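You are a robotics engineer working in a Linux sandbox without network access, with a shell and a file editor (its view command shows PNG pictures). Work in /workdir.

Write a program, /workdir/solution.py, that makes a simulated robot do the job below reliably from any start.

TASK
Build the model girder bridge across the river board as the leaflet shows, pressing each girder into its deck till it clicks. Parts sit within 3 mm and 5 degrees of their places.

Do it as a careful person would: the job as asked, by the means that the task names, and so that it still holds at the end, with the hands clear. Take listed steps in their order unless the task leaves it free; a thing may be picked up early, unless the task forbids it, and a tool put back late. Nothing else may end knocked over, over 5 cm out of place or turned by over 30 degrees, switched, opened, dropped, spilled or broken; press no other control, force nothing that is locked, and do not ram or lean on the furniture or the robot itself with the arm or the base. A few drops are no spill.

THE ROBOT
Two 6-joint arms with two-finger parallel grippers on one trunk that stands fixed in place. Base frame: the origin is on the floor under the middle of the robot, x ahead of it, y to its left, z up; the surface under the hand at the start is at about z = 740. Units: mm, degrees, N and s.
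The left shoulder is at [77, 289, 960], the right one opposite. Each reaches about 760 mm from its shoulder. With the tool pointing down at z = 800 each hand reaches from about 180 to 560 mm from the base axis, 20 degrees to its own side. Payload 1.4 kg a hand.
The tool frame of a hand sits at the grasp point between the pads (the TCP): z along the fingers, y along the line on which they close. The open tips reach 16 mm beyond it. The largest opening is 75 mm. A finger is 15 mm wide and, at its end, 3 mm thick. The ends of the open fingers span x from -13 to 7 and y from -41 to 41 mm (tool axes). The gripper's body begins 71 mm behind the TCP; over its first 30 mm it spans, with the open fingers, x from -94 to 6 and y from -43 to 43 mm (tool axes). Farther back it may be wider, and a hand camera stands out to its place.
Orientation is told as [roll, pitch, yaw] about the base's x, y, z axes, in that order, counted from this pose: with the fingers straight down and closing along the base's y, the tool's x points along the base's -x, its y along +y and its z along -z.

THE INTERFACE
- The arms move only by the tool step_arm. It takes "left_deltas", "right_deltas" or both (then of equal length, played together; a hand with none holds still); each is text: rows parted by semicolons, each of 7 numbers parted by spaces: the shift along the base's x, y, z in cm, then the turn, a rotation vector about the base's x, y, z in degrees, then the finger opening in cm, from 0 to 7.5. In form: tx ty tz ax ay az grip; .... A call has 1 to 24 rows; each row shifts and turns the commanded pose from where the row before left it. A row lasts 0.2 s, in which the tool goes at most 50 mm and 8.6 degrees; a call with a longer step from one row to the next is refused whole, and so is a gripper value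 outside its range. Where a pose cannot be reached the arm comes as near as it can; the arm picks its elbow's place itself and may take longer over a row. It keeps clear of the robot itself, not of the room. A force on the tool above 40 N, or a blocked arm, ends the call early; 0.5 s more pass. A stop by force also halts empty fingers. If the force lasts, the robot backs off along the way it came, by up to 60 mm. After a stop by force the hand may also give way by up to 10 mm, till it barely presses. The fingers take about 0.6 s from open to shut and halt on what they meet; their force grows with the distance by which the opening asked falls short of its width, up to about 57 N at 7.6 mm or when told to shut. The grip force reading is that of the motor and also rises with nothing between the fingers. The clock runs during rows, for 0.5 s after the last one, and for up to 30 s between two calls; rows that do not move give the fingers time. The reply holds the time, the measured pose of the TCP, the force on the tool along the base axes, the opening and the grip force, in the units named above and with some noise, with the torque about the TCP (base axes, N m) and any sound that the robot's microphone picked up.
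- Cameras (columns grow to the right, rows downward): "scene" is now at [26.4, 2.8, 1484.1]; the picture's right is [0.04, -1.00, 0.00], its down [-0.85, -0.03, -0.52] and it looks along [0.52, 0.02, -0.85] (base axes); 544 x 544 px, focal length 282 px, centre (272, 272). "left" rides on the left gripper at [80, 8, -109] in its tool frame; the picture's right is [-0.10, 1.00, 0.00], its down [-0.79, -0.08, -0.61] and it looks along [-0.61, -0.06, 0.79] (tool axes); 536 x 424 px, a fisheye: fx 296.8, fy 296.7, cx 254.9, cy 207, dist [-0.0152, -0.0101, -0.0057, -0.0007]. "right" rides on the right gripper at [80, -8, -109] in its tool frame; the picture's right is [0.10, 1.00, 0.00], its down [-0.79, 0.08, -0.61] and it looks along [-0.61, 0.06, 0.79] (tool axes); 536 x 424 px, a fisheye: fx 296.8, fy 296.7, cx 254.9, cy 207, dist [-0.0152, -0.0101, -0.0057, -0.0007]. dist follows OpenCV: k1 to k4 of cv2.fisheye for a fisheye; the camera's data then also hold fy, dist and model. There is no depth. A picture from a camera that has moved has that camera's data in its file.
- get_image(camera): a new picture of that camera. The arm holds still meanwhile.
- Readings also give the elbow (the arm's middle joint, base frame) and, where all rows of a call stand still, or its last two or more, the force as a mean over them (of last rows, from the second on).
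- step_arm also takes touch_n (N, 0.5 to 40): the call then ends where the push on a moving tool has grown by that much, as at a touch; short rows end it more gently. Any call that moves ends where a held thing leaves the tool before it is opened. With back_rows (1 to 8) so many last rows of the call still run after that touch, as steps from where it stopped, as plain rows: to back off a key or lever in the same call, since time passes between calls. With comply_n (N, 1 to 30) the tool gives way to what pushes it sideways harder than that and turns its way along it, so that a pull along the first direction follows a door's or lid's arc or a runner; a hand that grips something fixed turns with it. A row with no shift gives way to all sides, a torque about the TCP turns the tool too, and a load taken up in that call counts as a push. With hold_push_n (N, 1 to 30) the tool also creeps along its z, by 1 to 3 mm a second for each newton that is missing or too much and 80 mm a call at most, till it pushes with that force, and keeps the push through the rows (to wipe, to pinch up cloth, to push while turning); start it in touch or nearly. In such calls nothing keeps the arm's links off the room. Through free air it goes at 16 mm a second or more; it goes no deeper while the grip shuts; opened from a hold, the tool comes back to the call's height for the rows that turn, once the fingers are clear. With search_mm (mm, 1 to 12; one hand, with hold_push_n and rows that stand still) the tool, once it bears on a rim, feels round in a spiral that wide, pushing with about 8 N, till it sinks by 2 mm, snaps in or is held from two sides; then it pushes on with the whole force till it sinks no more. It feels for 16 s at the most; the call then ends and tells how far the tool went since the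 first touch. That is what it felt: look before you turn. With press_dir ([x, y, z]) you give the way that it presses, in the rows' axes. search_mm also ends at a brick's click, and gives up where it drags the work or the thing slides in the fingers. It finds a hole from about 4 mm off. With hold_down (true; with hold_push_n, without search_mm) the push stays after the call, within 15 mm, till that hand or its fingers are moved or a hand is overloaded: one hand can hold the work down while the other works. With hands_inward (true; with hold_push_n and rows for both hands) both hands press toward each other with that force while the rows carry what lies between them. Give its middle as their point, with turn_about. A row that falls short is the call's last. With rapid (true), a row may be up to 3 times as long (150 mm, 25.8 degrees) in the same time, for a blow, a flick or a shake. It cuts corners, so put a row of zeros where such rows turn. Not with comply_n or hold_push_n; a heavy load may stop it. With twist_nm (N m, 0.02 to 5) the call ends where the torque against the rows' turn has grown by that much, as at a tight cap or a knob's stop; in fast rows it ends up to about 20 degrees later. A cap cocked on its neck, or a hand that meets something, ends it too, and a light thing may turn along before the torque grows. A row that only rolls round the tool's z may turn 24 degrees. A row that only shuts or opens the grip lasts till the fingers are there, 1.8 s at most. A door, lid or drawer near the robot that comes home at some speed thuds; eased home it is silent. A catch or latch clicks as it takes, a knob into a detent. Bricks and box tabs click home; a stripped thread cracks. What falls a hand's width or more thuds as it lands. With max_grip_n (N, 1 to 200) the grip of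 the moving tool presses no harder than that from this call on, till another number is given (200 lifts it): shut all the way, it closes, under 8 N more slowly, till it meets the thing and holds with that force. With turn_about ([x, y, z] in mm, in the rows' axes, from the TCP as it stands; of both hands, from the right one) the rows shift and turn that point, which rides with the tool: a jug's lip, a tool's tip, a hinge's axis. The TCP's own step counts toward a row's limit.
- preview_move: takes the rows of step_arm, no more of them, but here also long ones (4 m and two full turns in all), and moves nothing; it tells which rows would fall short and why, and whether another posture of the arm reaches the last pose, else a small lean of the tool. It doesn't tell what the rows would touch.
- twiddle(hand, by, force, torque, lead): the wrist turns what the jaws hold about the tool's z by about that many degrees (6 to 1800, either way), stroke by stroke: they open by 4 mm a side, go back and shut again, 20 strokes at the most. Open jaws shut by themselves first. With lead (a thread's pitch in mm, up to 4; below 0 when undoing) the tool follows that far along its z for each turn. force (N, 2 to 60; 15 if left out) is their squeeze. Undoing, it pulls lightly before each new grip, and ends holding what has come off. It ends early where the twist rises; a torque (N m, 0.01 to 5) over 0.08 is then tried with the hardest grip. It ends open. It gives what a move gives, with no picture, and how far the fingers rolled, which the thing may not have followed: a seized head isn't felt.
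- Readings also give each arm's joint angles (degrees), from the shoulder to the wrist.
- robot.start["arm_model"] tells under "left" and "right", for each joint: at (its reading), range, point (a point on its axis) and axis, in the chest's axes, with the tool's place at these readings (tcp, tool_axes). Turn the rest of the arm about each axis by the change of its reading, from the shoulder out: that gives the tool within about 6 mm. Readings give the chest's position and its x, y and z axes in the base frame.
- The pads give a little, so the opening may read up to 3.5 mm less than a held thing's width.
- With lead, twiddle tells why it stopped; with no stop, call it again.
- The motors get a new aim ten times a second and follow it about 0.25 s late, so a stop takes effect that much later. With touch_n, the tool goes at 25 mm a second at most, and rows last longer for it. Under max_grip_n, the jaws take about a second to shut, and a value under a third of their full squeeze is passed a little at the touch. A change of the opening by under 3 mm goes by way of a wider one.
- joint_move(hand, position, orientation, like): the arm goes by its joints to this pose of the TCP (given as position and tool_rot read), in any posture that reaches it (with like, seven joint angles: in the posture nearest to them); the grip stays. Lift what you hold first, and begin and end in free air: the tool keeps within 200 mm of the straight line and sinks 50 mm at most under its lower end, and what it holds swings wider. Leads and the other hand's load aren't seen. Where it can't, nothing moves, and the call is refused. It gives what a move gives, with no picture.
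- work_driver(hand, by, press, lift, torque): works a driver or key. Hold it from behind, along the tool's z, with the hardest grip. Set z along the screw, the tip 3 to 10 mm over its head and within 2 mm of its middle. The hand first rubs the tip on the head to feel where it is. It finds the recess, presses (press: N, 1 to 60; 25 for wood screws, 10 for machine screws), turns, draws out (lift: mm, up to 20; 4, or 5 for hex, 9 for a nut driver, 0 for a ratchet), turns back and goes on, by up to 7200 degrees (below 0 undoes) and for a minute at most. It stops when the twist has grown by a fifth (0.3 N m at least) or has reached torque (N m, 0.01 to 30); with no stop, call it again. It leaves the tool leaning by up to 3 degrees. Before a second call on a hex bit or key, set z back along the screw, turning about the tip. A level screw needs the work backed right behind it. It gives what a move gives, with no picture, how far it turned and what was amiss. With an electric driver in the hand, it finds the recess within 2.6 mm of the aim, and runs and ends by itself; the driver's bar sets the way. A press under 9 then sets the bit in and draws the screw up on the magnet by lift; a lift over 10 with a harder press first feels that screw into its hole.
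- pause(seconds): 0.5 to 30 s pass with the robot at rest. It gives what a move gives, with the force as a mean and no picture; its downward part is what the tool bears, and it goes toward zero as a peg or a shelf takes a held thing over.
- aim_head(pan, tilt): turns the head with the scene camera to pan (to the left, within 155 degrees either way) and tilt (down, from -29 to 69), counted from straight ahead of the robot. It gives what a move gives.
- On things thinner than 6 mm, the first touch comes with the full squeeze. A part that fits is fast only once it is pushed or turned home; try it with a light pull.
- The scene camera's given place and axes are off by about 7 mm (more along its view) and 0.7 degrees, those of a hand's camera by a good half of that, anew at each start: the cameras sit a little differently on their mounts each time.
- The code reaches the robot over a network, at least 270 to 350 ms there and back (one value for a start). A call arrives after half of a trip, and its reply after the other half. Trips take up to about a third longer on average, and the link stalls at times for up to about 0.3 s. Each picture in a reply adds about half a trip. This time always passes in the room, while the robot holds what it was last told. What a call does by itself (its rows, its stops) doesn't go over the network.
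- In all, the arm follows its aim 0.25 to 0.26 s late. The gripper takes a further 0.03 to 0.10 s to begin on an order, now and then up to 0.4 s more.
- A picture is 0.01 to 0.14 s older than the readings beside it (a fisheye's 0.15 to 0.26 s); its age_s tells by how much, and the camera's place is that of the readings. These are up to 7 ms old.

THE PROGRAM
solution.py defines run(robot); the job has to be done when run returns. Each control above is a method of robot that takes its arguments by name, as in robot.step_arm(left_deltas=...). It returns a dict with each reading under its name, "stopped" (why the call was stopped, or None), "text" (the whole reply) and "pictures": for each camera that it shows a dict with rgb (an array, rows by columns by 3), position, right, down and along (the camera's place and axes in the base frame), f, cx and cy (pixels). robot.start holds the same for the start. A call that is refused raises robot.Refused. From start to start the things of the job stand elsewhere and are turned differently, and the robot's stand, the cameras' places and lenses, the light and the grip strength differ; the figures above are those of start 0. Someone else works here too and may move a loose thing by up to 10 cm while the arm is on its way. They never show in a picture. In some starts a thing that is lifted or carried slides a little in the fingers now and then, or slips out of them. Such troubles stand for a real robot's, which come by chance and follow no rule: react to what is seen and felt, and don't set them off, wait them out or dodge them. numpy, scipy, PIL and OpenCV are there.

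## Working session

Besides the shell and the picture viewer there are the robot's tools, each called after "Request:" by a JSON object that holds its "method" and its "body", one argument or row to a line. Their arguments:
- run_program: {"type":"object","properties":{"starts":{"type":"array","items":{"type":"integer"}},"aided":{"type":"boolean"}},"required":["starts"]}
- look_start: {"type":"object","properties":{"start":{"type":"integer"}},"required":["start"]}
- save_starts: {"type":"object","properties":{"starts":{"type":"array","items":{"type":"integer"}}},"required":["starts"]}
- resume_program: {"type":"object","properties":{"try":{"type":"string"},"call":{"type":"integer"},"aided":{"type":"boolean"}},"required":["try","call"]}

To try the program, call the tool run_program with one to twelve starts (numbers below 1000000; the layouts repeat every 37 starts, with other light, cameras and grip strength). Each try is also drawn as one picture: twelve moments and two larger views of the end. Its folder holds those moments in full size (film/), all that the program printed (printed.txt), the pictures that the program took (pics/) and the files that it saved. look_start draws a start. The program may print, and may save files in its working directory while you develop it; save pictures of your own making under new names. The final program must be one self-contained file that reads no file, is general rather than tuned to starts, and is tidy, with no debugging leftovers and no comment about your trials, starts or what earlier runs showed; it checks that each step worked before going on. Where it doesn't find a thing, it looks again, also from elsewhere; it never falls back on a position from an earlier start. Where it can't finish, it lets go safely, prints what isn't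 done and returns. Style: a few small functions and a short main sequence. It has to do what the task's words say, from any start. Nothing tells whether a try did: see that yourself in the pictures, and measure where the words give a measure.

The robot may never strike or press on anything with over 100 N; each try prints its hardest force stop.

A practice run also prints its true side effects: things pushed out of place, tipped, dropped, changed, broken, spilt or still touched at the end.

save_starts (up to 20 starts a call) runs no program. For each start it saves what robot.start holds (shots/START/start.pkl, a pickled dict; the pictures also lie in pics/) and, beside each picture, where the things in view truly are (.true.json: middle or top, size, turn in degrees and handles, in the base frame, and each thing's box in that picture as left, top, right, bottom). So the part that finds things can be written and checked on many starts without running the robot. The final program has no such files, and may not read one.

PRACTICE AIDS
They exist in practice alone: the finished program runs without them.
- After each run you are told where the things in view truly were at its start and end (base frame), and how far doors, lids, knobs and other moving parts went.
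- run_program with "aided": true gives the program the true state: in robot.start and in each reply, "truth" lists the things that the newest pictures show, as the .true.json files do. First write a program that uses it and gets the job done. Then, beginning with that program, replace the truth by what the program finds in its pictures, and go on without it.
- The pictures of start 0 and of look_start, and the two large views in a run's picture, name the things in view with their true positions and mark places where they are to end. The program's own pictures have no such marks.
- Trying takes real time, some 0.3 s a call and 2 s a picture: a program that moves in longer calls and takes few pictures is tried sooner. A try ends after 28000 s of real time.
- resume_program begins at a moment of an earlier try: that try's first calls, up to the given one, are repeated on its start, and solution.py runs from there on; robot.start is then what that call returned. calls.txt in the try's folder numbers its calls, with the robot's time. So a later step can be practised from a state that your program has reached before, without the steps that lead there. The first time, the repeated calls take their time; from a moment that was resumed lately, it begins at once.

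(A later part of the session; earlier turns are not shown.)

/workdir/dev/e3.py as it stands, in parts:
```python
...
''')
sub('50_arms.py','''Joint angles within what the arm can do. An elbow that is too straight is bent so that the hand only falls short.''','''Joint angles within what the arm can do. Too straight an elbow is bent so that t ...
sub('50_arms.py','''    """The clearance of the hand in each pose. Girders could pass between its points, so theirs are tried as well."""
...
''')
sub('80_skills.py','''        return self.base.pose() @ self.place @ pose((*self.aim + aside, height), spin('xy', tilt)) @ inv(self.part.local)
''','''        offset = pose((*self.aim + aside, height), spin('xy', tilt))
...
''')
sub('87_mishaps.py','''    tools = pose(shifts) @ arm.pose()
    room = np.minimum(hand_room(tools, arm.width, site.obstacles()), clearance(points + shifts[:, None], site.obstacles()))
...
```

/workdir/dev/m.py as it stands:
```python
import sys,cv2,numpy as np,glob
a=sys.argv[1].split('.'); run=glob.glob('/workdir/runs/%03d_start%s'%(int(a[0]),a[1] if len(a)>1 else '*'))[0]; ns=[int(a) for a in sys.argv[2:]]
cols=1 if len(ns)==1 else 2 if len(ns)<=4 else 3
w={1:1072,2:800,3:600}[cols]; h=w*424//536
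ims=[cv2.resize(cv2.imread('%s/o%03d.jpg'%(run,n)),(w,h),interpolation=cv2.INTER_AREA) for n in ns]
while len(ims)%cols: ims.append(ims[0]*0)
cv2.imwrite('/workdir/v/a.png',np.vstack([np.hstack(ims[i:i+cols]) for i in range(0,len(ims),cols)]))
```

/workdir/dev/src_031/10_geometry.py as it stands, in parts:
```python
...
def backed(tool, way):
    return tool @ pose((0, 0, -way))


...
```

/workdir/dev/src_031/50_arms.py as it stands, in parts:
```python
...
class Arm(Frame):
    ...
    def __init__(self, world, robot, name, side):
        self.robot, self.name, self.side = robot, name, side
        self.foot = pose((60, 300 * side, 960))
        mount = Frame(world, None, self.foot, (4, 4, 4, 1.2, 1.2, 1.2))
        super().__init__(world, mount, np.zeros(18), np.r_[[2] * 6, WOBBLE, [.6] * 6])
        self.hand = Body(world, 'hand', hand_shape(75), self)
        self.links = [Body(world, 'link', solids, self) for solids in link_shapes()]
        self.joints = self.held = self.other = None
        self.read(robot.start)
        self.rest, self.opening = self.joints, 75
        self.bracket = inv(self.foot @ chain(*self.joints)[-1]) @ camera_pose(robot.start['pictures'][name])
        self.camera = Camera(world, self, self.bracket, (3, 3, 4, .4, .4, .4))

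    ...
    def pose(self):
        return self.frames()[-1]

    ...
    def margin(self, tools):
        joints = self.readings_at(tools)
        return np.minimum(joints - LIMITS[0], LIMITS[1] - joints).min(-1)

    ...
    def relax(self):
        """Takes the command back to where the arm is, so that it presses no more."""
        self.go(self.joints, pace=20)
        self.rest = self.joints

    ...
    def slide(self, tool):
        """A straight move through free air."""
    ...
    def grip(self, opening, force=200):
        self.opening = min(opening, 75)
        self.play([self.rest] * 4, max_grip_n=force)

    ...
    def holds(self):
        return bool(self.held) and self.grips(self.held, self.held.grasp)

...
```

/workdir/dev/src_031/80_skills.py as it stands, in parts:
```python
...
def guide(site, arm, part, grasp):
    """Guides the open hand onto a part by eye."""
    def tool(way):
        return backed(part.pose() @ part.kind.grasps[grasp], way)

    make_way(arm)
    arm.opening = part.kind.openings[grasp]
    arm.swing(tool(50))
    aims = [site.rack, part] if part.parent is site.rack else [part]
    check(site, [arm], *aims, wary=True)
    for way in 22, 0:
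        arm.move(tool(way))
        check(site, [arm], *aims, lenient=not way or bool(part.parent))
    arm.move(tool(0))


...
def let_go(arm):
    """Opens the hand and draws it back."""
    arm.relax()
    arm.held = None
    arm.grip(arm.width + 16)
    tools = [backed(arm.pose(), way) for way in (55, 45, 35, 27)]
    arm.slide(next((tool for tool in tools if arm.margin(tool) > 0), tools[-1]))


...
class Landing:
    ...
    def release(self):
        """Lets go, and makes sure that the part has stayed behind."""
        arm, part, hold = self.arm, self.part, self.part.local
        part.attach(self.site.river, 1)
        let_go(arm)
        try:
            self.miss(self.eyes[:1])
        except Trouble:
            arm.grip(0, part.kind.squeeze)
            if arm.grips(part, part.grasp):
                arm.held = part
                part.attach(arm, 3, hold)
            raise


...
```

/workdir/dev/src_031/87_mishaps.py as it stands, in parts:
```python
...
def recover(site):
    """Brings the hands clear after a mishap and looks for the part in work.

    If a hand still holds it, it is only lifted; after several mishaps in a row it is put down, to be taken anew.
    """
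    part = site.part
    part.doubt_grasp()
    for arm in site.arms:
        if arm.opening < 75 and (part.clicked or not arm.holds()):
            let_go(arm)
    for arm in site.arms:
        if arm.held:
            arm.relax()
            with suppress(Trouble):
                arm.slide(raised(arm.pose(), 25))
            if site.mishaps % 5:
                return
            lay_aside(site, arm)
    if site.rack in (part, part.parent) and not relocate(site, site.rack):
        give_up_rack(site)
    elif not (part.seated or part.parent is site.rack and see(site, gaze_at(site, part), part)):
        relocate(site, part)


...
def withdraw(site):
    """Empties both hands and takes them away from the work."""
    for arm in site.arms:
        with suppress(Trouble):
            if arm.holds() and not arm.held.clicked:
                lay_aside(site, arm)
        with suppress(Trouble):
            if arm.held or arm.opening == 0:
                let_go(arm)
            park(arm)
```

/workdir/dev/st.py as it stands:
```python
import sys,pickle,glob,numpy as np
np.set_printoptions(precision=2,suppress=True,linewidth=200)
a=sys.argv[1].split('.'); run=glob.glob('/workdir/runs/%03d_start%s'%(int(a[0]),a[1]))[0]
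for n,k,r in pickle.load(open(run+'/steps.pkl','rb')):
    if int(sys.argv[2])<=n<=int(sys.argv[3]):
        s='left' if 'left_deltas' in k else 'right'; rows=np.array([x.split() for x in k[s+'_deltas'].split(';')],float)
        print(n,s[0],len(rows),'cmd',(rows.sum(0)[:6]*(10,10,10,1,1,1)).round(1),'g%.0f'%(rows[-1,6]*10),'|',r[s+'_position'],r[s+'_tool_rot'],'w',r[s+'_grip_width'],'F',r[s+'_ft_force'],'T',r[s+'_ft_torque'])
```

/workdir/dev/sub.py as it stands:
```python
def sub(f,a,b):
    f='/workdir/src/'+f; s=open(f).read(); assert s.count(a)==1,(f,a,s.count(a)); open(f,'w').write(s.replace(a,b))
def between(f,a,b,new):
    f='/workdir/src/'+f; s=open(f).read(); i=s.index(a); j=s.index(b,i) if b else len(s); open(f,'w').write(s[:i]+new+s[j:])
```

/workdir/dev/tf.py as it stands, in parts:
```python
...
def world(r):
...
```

```bash
cd /workdir && sed -n 660,731p runs/031_start50/log.txt | sed -E 's/( -?[0-9]\.[0-9]+\/-?[0-9]+){4,}/ .../' | cut -c1-170
```

```text
Trying again: forced drop.
   TRUTH [([502.0, 78.0, 896.0], -90.0, 0), ([395.0, 25.0, 744.0], -90.0, 0)]
  swing left 661 at [270 440 975] miss [-0.3 -0.2 -2.3 0 0.1 -0.2] q [36 4 11 74 0 -2]
  swing right 663 at [401.8 -52.8 1049.3] miss [1.2 0.3 -1.9 0.1 -0.3 -1.1] q [41 9 -5 49 -14 16]
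  #664 river board ok 0.56/372 0.56/372 0.56/371 d[0.7 0.3 0.6 0 -0.1 0] err[8.3 -5.8 0.7 -0.4]
  #664 bracing NO ... d[0 0 0 0 0 0] err
   TRUTH [([502.0, 78.0, 896.0], -90.0, 0), ([395.0, 25.0, 744.0], -90.0, 0)]
== install bracing [0 0 75] call 664 t 1368.6 cpu 320
  swing right 666 at [351.6 -18.6 915] miss [0.7 0.7 -2.4 0.2 0.7 0.6] q [47 23 0 51 -15 39]
  #667 river board ok 0.61/528 0.61/529 0.61/529 d[-1.1 0.4 -0.4 0 0.1 0.1] err[8.2 -5.7 0.7 -0.4]
  #667 bracing ok ... d[-41.8 66.9 -242.3 3.1 0.6 0.7] err[8.5 -3.2 -1.1 0]
  swing right 669 at [270 -440 975] miss [-0.6 -2.1 1.6 0 -0.4 0] q [-32 5 11 75 -2 2]
  swing left 671 at [345.2 89.5 896.6] miss [1 -1.6 0.4 -0.5 0.2 -0.5] q [-36 10 23 37 -7 14]
  #672 river board ok 0.61/544 0.62/545 0.61/544 d[-1.1 -0.8 -0.2 0.1 0 -0.1] err[7.7 -5.1 0.8 -0.3]
  #672 bracing ok ... d[0.6 -1.7 -0.6 -1.1 -0.9 -0.6] err[8.8 -4.9 -1.7 -0.5]
  take bracing right 238 26.3 [-23.6 -24 11] [0 -1 -0.2] [0 0.2 -1]
  swing left 674 at [270 440 975] miss [-1 1.3 0 0.5 0.1 0.8] q [36 4 11 74 -1 -1]
  swing right 677 at [379.6 -15.5 806.1] miss [-0.6 1.7 -0.8 -0.1 -0.4 0.6] q [44 43 -5 46 6 -45]
  #678 bracing ok ... d[-0.9 2.3 1.7 0.3 -0.1 -0.2] err[8.4 -4.4 -1.1 -0.7]
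  move right 680 calls 2 miss [-0.1 -1 0.5 -0.2 0.1 -0.3] F [0.7 -0.3 1] q3 -4
  #681 bracing ok 0.71/94 0.72/97 0.72/97 d[-1.1 1.2 0.3 0.1 0 0.1] err[8.2 -4.1 -0.8 -0.7]
Trying again: the right hand bears on something.
   TRUTH [([502.0, 78.0, 896.0], -90.0, 0), ([395.0, 25.0, 744.0], -90.0, 0)]
  swing right 689 at [270 -440 975] miss [-1.6 -2.1 -3.1 -0.5 0.1 -0.4] q [-32 5 10 75 -2 1]
  swing left 691 at [374.6 75.3 910] miss [0.3 -0.4 -0.4 0 0.1 -0.5] q [-37 25 -1 57 -7 29]
  #692 river board ok 0.60/528 0.60/532 0.60/534 d[-0.9 -0.1 0.1 0.2 0 -0.2] err[7.6 -5.1 0.8 -0.3]
  #692 bracing ok ... d[0.4 -1.1 -1.7 -0.3 -0.6 0.3] err[8.5 -5 -2.4 -0.4]
  swing left 694 at [319.2 49.8 895.3] miss [1.6 0.5 1.3 -0.2 -0.2 0.5] q [-45 12 21 38 6 -22]
  #695 river board ok 0.61/449 0.61/450 0.61/448 d[-0.6 -0.7 -0.1 0 0 -0.2] err[7.5 -4.9 0.8 -0.3]
  #695 bracing ok ... d[0.5 0.9 0.9 0.2 1.8 -0.2] err[8.6 -3.9 -1.3 -0.7]
   TRUTH [([502.0, 78.0, 896.0], -90.0, 0), ([395.0, 25.0, 744.0], -90.0, 0)]
== install bracing [0 0 75] call 695 t 1446.2 cpu 338
  take bracing right 222 26.1 [0 0 11] [-0.9 0 -0.3] [0.3 0 -0.9]
  swing left 697 at [270 440 975] miss [-1.5 -0.2 -0.7 -0.7 0 0.1] q [35 4 11 73 0 -2]
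  swing right 700 at [382.8 21.6 803.8] miss [1.7 1.1 -1.3 0.1 -0.2 0.5] q [48 43 -5 39 -15 46]
  #701 bracing ok ... d[-0.2 -0.2 1.9 0.5 -0.6 0.1] err[8.1 -3.8 -0.7 -0.4]
  move right 702 calls 1 miss [-0.4 -0.1 -0.6 0 0.1 0.1] F [-1.8 -2.6 1.4] q3 -5
  #703 bracing ok 0.57/78 0.57/78 0.57/77 d[-0.2 -0.1 0.3 0 -0.1 -0.1] err[7.9 -3.8 -0.6 -0.4]
  move right 704 calls 1 miss [-0.1 0.3 0.2 0.2 0.1 -0.1] F [-3.2 -3.1 1.2] q3 -5
  #705 bracing ok 0.52/55 0.52/55 0.52/55 d[0.2 0.1 0.4 0 -0.1 0] err[7.9 -3.8 -0.6 -0.4]
  move right 706 calls 1 miss [-0.8 -0.3 0.6 -0.1 0.1 0] F [-2.8 -2.7 0.8] q3 -5
  #709 bracing ok 0.59/96 0.59/96 0.59/96 d[-0.2 1.1 0.2 -0.1 0 -0.1] err[7.5 -3.9 0.6 -0.6]
  swing right 711 at [504.8 -111.1 938.6] miss [0.5 1.2 -1.4 0.2 -0.1 0.3] q [25 42 -33 64 -9 23]
  swing left 713 at [389.6 -13.6 1015.3] miss [0.1 -0.7 -0.4 0 -0.5 0.1] q [-44 4 13 22 0 -4]
  #714 river board ok ... d[0.7 -1.6 0.7 -0.1 0 -0.1] err[7.1 -4.8 0.9 -0.3]
  #714 bracing ok 0.58/41 0.59/42 0.60/42 d[0.9 0.7 -1.6 0.2 0.1 0] err[6.6 -5.9 0 -0.7]
  #716 river board ok 0.61/363 0.61/362 0.61/364 d[0.2 0 0.1 0 0 0] err[7 -4.9 0.9 -0.3]
  #717 river board ok 0.56/543 0.56/543 0.56/544 d[0.7 0.4 -0.4 0.1 0 -0.2] err[7.1 -4.8 0.9 -0.3]
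  #716 deck ok 0.46/36 0.45/35 d[0 0 0 0 0 0] err[5.3 -5 0.6 -0.4]
  #717 deck ok 0.45/50 0.45/50 d[0 0 0 0 0 0] err[5.3 -5 0.6 -0.4]
  #716 bracing ok 0.60/42 0.61/42 0.61/42 d[0.1 0 -0.2 0 -0.1 0] err[5.6 -4.7 0.6 -0.5]
  #717 bracing ok 0.64/84 0.64/84 0.64/84 d[0 0 0.1 0 0 0] err[5.6 -4.7 0.7 -0.5]
   miss 717 [-0.5 -0.5 17.5 0 0.1 -0.1] [5.5 3 0.7]
  move right 718 calls 1 miss [0 -0.2 -1.7 -0.1 0.1 0] F [3.7 1.2 1.7] q3 -29
  move right 719 calls 1 miss [0 0 -0.4 -0.1 0 0] F [-2.1 -1.5 -1.4] q3 -28
  move right 720 calls 1 miss [-0.1 0.1 0.6 -0.1 0 0] F [1.9 0.9 2] q3 -28
  #722 river board ok 0.60/334 0.60/336 0.60/335 d[0.1 -0.2 0.2 0 0 0] err[7.1 -4.8 0.9 -0.4]
  #722 deck ok 0.46/35 0.46/36 d[0 0 0 0 0 0] err[5.3 -5 0.7 -0.5]
  #722 bracing ok 0.60/24 0.60/24 0.60/24 d[0.6 -0.1 0.9 0 -0.2 0] err[5.8 -4.4 -0.1 -0.5]
   miss 722 [0 -0.3 0.8 0.2 -0.5 0] [3.5 2.2 6.5]
   settle 0 True [0 0.2]
  #727 river board ok 0.57/324 0.57/325 0.57/325 d[-0.2 0.2 0 0 0 0] err[7 -4.8 0.9 -0.4]
  #727 deck ok 0.47/39 0.48/39 d[0 0 0 0 0 0] err[5.1 -5 0.7 -0.5]
  #727 bracing NO 0.07/-19 0.08/-19 0.31/0 d[0 0 0 0 0 0] err
Trying again: the bracing is not where it was.
   TRUTH [([502.0, 78.0, 896.0], -90.0, 0), ([502.0, -111.0, 853.0], -90.0, 129)]
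  swing left 733 at [270 440 975] miss [-0.2 0.8 0.1 0 0.3 -0.1] q [36 4 12 73 0 -2]
  swing right 735 at [475.8 -117.7 968.1] miss [1.5 0.8 -0.6 0.5 -0.1 0.7] q [25 22 -7 45 -3 2]
  #736 river board ok 0.49/348 0.49/349 0.48/347 d[1.1 -1.1 0.7 0 0 -0.1] err[7.1 -4.9 0.9 -0.3]
  #736 bracing NO ... d[0 0 0 0 0 0] err
   TRUTH [([502.0, 78.0, 896.0], -90.0, 0), ([502.0, -111.0, 853.0], -90.0, 129)]
== install bracing [0 0 75] call 736 t 1535.3 cpu 359
```

```bash
cd /workdir && python dev/m.py 31.50 709 717 722 727 && python dev/st.py 31.50 721 733 | cut -c1-200
```

```text
721 r 9 cmd [ -0.2   0.3 -12.9  -0.1  -0.   -0. ] g0 | [500.6, -105.0, 909.9] [-0.9, -20.6, 0.4] w 5.2 F [3.5, 2.2, 6.5] T [-0.07, 0.13, -0.05]
723 r 2 cmd [-0.6 -0.3  3.8  0.2 -0.3 -0. ] g0 | [500.8, -105.0, 910.7] [-0.8, -20.6, 0.4] w 5.2 F [-5.3, -3.3, -1.0] T [-0.02, -0.02, -0.02]
724 r 2 cmd [0. 0. 0. 0. 0. 0.] g0 | [500.8, -105.0, 910.7] [-0.8, -20.6, 0.4] w 5.2 F [-4.6, -2.7, -1.9] T [0.01, -0.05, -0.01]
725 r 5 cmd [0. 0. 0. 0. 0. 0.] g21 | [500.7, -105.4, 910.9] [-0.9, -20.6, 0.4] w 19.0 F [0.7, -0.3, -0.3] T [0.02, 0.01, -0.04]
726 r 6 cmd [-18.4  -0.8  51.8   0.   -0.   -0. ] g21 | [482.9, -104.5, 960.0] [-0.6, -20.7, 0.9] w 19.1 F [0.2, -0.1, -2.3] T [0.07, 0.0, 0.05]
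728 r 5 cmd [0. 0. 0. 0. 0. 0.] g0 | [483.2, -104.7, 963.0] [-0.5, -20.8, 0.6] w 0.0 F [-3.6, -2.5, -1.4] T [0.04, -0.03, 0.01]
729 r 2 cmd [ 0.3 -0.2  3.   0.1 -0.1 -0.3] g0 | [483.0, -104.3, 965.1] [-0.4, -20.8, 0.4] w 0.0 F [6.8, 2.2, 2.2] T [-0.03, 0.0, 0.05]
730 r 5 cmd [0. 0. 0. 0. 0. 0.] g16 | [482.9, -104.5, 964.6] [-0.4, -20.7, 0.4] w 15.9 F [0.4, -0.3, -0.3] T [0.03, 0.0, 0.02]
731 r 6 cmd [-18.5  -1.3  51.8   0.   -0.   -0. ] g16 | [464.3, -106.1, 1015.3] [-0.3, -20.5, 0.6] w 15.9 F [0.9, 0.1, -2.4] T [0.05, 0.02, 0.02]
733 l 24 cmd [-118.5  457.   -44.8    3.8   45.6   77.7] g75 | [264.1, 444.1, 974.2] [-0.4, -0.9, 37.7] w 72.9 F [1.0, 0.1, 1.6] T [0.02, 0.01, 0.04]
```

View /workdir/v/a.png

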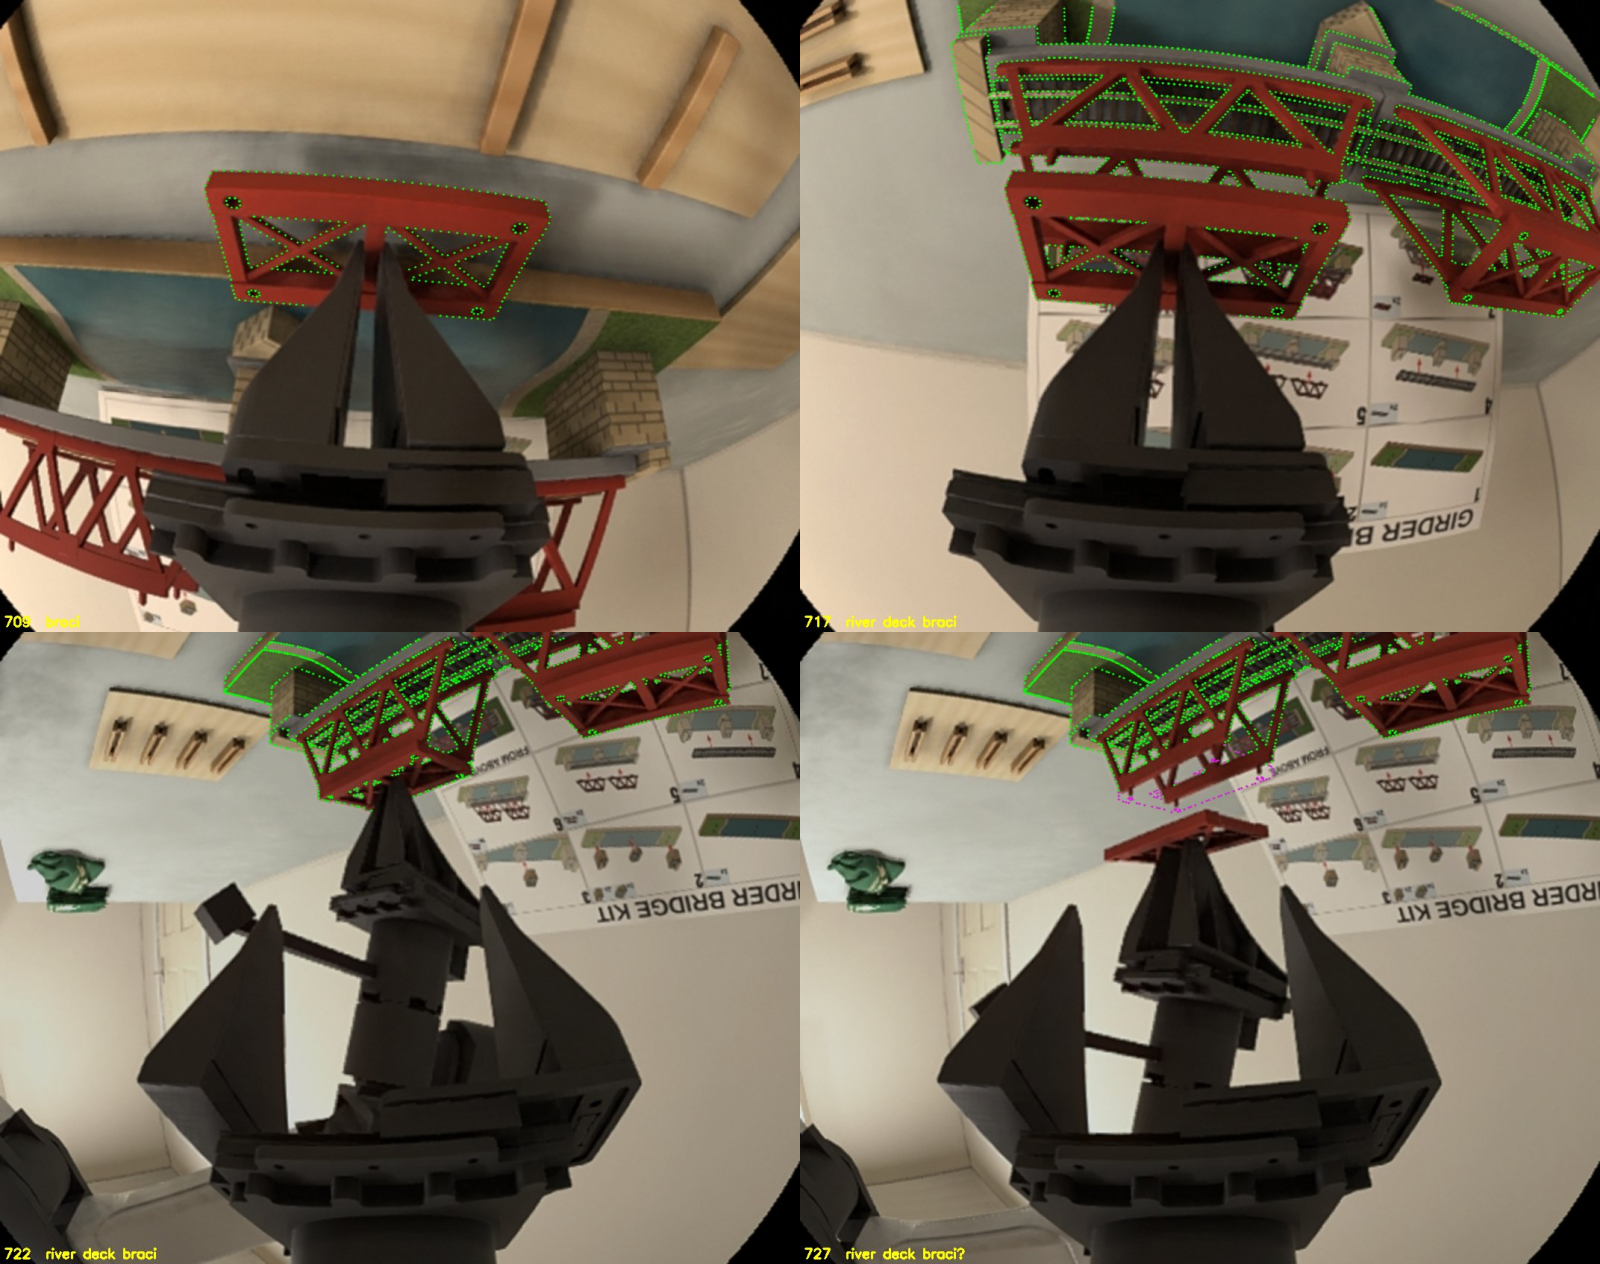

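```bash
cd /workdir/dev && cat > e4.py <<'EOF'
from sub import *
sub('80_skills.py','''    """Opens the hand and draws it back."""
    arm.relax()
    arm.held = None
    arm.grip(arm.width + 16)
    tools = [backed(arm.pose(), way) for way in (55, 45, 35, 27)]
    arm.slide(next((tool for tool in tools if arm.margin(tool) > 0), tools[-1]))
''','''    """Opens the hand and draws it back. Fingers in the lattice of a bracing would wedge there if opened wide."""
    arm.relax()
    arm.held = None
    if arm.world.part.name != 'bracing' or arm.width > 20:
        arm.grip(arm.width + 16)
    elif not arm.opening:
        arm.grip(arm.width + 7)
    tools = [backed(arm.pose(), way) for way in (55, 45, 35, 27)]
    arm.engaged = arm.margin(tools[-1]) > -8
    if arm.engaged:
        arm.slide(next((tool for tool in tools if arm.margin(tool) > 0), tools[-1]))
    arm.engaged = False
''')
sub('80_skills.py','''    arm.opening = part.kind.openings[grasp]
''','''    arm.opening, arm.engaged = part.kind.openings[grasp], True
''')
sub('80_skills.py','''        except Trouble:
            arm.grip(0, part.kind.squeeze)
''','''        except Trouble:
            arm.engaged = True
            arm.grip(0, part.kind.squeeze)
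''')
sub('50_arms.py','''        self.rest, self.opening = self.joints, 75
''','''        self.rest, self.opening, self.engaged = self.joints, 75, False
''')
sub('87_mishaps.py','''        if arm.opening < 75 and (part.clicked or not arm.holds()):
''','''        if arm.engaged and (part.clicked or not arm.holds()):
''')
sub('87_mishaps.py','''            if arm.held or arm.opening == 0:
''','''            if arm.engaged:
''')
EOF
python e4.py; grep -h 'take bracing' ../runs/02[789]_*/log.txt | awk '{print $4, $6,$7,$8}' | sort | uniq -c | sort -k2n | awk '{printf "%s x%s %s %s %s; ", $2,$1,$3,$4,$5}'; sed -n 20,33p ../runs/031_start70/log.txt | sed -E 's/( -?[0-9]\.[0-9]+\/-?[0-9]+){4,}/ .../' | cut -c1-170
```

```text
21 x1 [0 -25 11]; 26 x1 [0 -14 11]; 42 x2 [0 -14 11]; 43 x1 [0 -25 11]; 44 x1 [0 -14 11]; 44 x5 [0 -25 11]; 45 x7 [0 -14 11]; 98 x2 [0 0 11]; 99 x2 [0 0 11]; 102 x1 [0 0 11]; 103 x3 [0 0 11]; 104 x1 [0 0 11]; 105 x1 [0 0 11]; 112 x2 [0 0 11]; 115 x7 [0 0 11]; 116 x5 [0 0 11]; 117 x1 [0 0 11]; 119 x1 [0 0 11]; 168 x1 [0 25 11]; 169 x1 [0 25 11]; 171 x1 [0 25 11]; 173 x2 [0 25 11]; 175 x1 [0 14 11]; 177 x1 [0 14 11]; 186 x3 [0 25 11]; 187 x2 [0 14 11]; 188 x2 [0 14 11]; 220 x1 [0 0 11]; 222 x1 [0 0 11]; 273 x2 [23.6 -24 11]; 287 x1 [23.6 24 11]; 290 x1 [23.6 24 11];   #32 river board ok 0.79/599 0.79/600 0.79/599 d[1.2 0.6 1.1 0 -0.1 0.2] err[1.6 -6.1 0.7 -0.1]
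  swing left 34 at [270 440 975] miss [-0.5 0.9 -1.2 0.4 0.1 0.2] q [33 7 8 77 1 0]
  #36 tray ok 0.72/31 0.72/31 0.42/2 d[386.7 -25.1 739.7 0 0 -0.3] errNone
  take river board right 134 11.4 [-22 0 32.5] [0.7 -0.4 0.6] [0.5 -0.3 -0.8]
  swing right 39 at [512.5 -6.2 818.3] miss [-0.4 1.6 -0.8 -0.5 -0.4 0.3] q [47 62 -27 46 -37 -102]
  #40 river board ok ... d[-3.2 3 3.5 1.1 -0.5 0.2] err[1 -6.9 0.8 0.2]
  move right 41 calls 1 miss [-0.2 -1.2 -0.5 0.4 -0.1 0.1] F [-3 -3.6 1.2] q3 -27
  #42 river board ok 0.75/452 0.75/451 0.75/451 d[1 -2 0.4 0 -0.1 -0.3] err[1 -6.9 0.8 0.1]
Trying again: the right hand bears on something.
   TRUTH [([564.0, -19.0, 755.0], -91.0, 0)]
  swing right 50 at [469.6 -166.9 942.2] miss [1.4 0.5 -2.9 0.4 -0.6 -0.1] q [14 24 -5 50 22 -38]
  #51 river board ok 0.80/433 0.80/434 0.81/434 d[0 1.4 -2.7 0 -0.1 -0.1] err[1.3 -6.4 -0.3 0]
  #51 river board ok ... d[0 0 0 0 0 0] err[1.3 -6.4 -0.3 0]
   TRUTH [([564.0, -19.0, 755.0], -91.0, 0)]
```

```bash
cd /workdir/dev && cat > e5.py <<'EOF'
from sub import *
sub('80_skills.py','''    arm.engaged = arm.margin(tools[-1]) > -8
    if arm.engaged:
        arm.slide(next((tool for tool in tools if arm.margin(tool) > 0), tools[-1]))
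''','''    tool = next((tool for tool in tools if arm.margin(tool) > 0), tools[-1])
    if arm.margin(tool) > -8:
        arm.slide(tool)
''')
EOF
python e5.py && cd .. && ./build.sh dev && cd dev && time SEED=2 DROP=.08 ./all.sh 1 3 5 7 | sed 's/\(!! the [a-z]* cannot be reached. \)\{2,\}/!!UNREACH /' | cut -c1-330; cd .. && ./build.sh && cp -r src dev/src_032 && cp solution.py dev/solution_032.py && wc solution.py && tail -15 solution.py && awk 'length>120' solution.py | wc -l
```

```text
1 x635 riv L17 drag-102 drag+17 abu L12 abu R1 abu L7 
   DROP abutment [423. 341. 780.] up [-0. -0.  1.] yaw228 !! slip. foo L5 abu L15 abu L3 pie L3 dec L9 dec L3 gir R16 gir L2 (h) gir R21 gir L3 (h13) rac R2 drag-98 drag+17 gir R7 rac R1 drag-28 gir R20 gir L3 (h13) bra L24 bra L6 rac R2 drag+81 riv L13 drag+57 tra L8 drag+29 | rows 2740 cpu 36
5 x594 riv R13 drag-55 drag+17 abu L12 abu R1 abu L0 foo L11 pie L6 dec R2 dec L3 gir R19 gir L4 (h13) gir R4 rac R2 drag-62 drag+17 gir R17 gir L1 (h) gir R4 bra L10 bra R4 rac R1 drag+17 | rows 2355 cpu 33
3 x579 riv R7 drag-55 drag+17 abu L17 abu R1 abu L15 foo L15 pie R7 dec R1 dec R10 
   DROP deck [ 361. -258.  762.] up [-0.   0.1  1. ] yaw8 !! slip. dec L7 gir R7 gir R2 
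   DROP girder [ 554. -263.  831.] up [ 1.  -0.  -0.1] yaw155 !! slip. gir R6 rac R1 drag-57 drag+17 gir R12 gir R39 gir L15 (h) bra L16 bra R2 | rows 2429 cpu 39
7 x579 riv R11 drag-55 drag+17 abu L11 abu R0 abu L1 foo L3 
   DROP footing [526. 205. 837.] up [0.  0.1 1. ] yaw-6 !! slip. foo L7 pie L3 dec R5 dec L2 
   DROP deck [460. 136. 768.] up [ 0.1 -0.   1. ] yaw7 !! slip. dec L4 gir L17 gir R4 rac R1 drag-55 drag+17 gir R7 gir R4 
   DROP girder [ 519. -273.  763.] up [-1.  0.  0.] yaw-163 !! slip. gir R46 gir L16 (h) bra L3 bra R10 | rows 2543 cpu 44
 1775 10560 83570 solution.py
    persist(site, put_back, [site.tray])


def run(robot):
    site = Site(robot)
    try:
        get_bearings(site)
        build(site)
        inspect(site)
        print('The bridge is built.')
    except (Trouble, robot.Refused) as trouble:
        missing = [name for name, parts in site.parts.items() for part in parts if not (part.seated or name in BOARDS)]
        print(f'Stopped, as {trouble}. Not yet built in: {", ".join(missing) or "nothing"}.')
    finally:
        withdraw(site)
0
real	1m29.363s
user	2m37.282s
sys	0m5.108s
```

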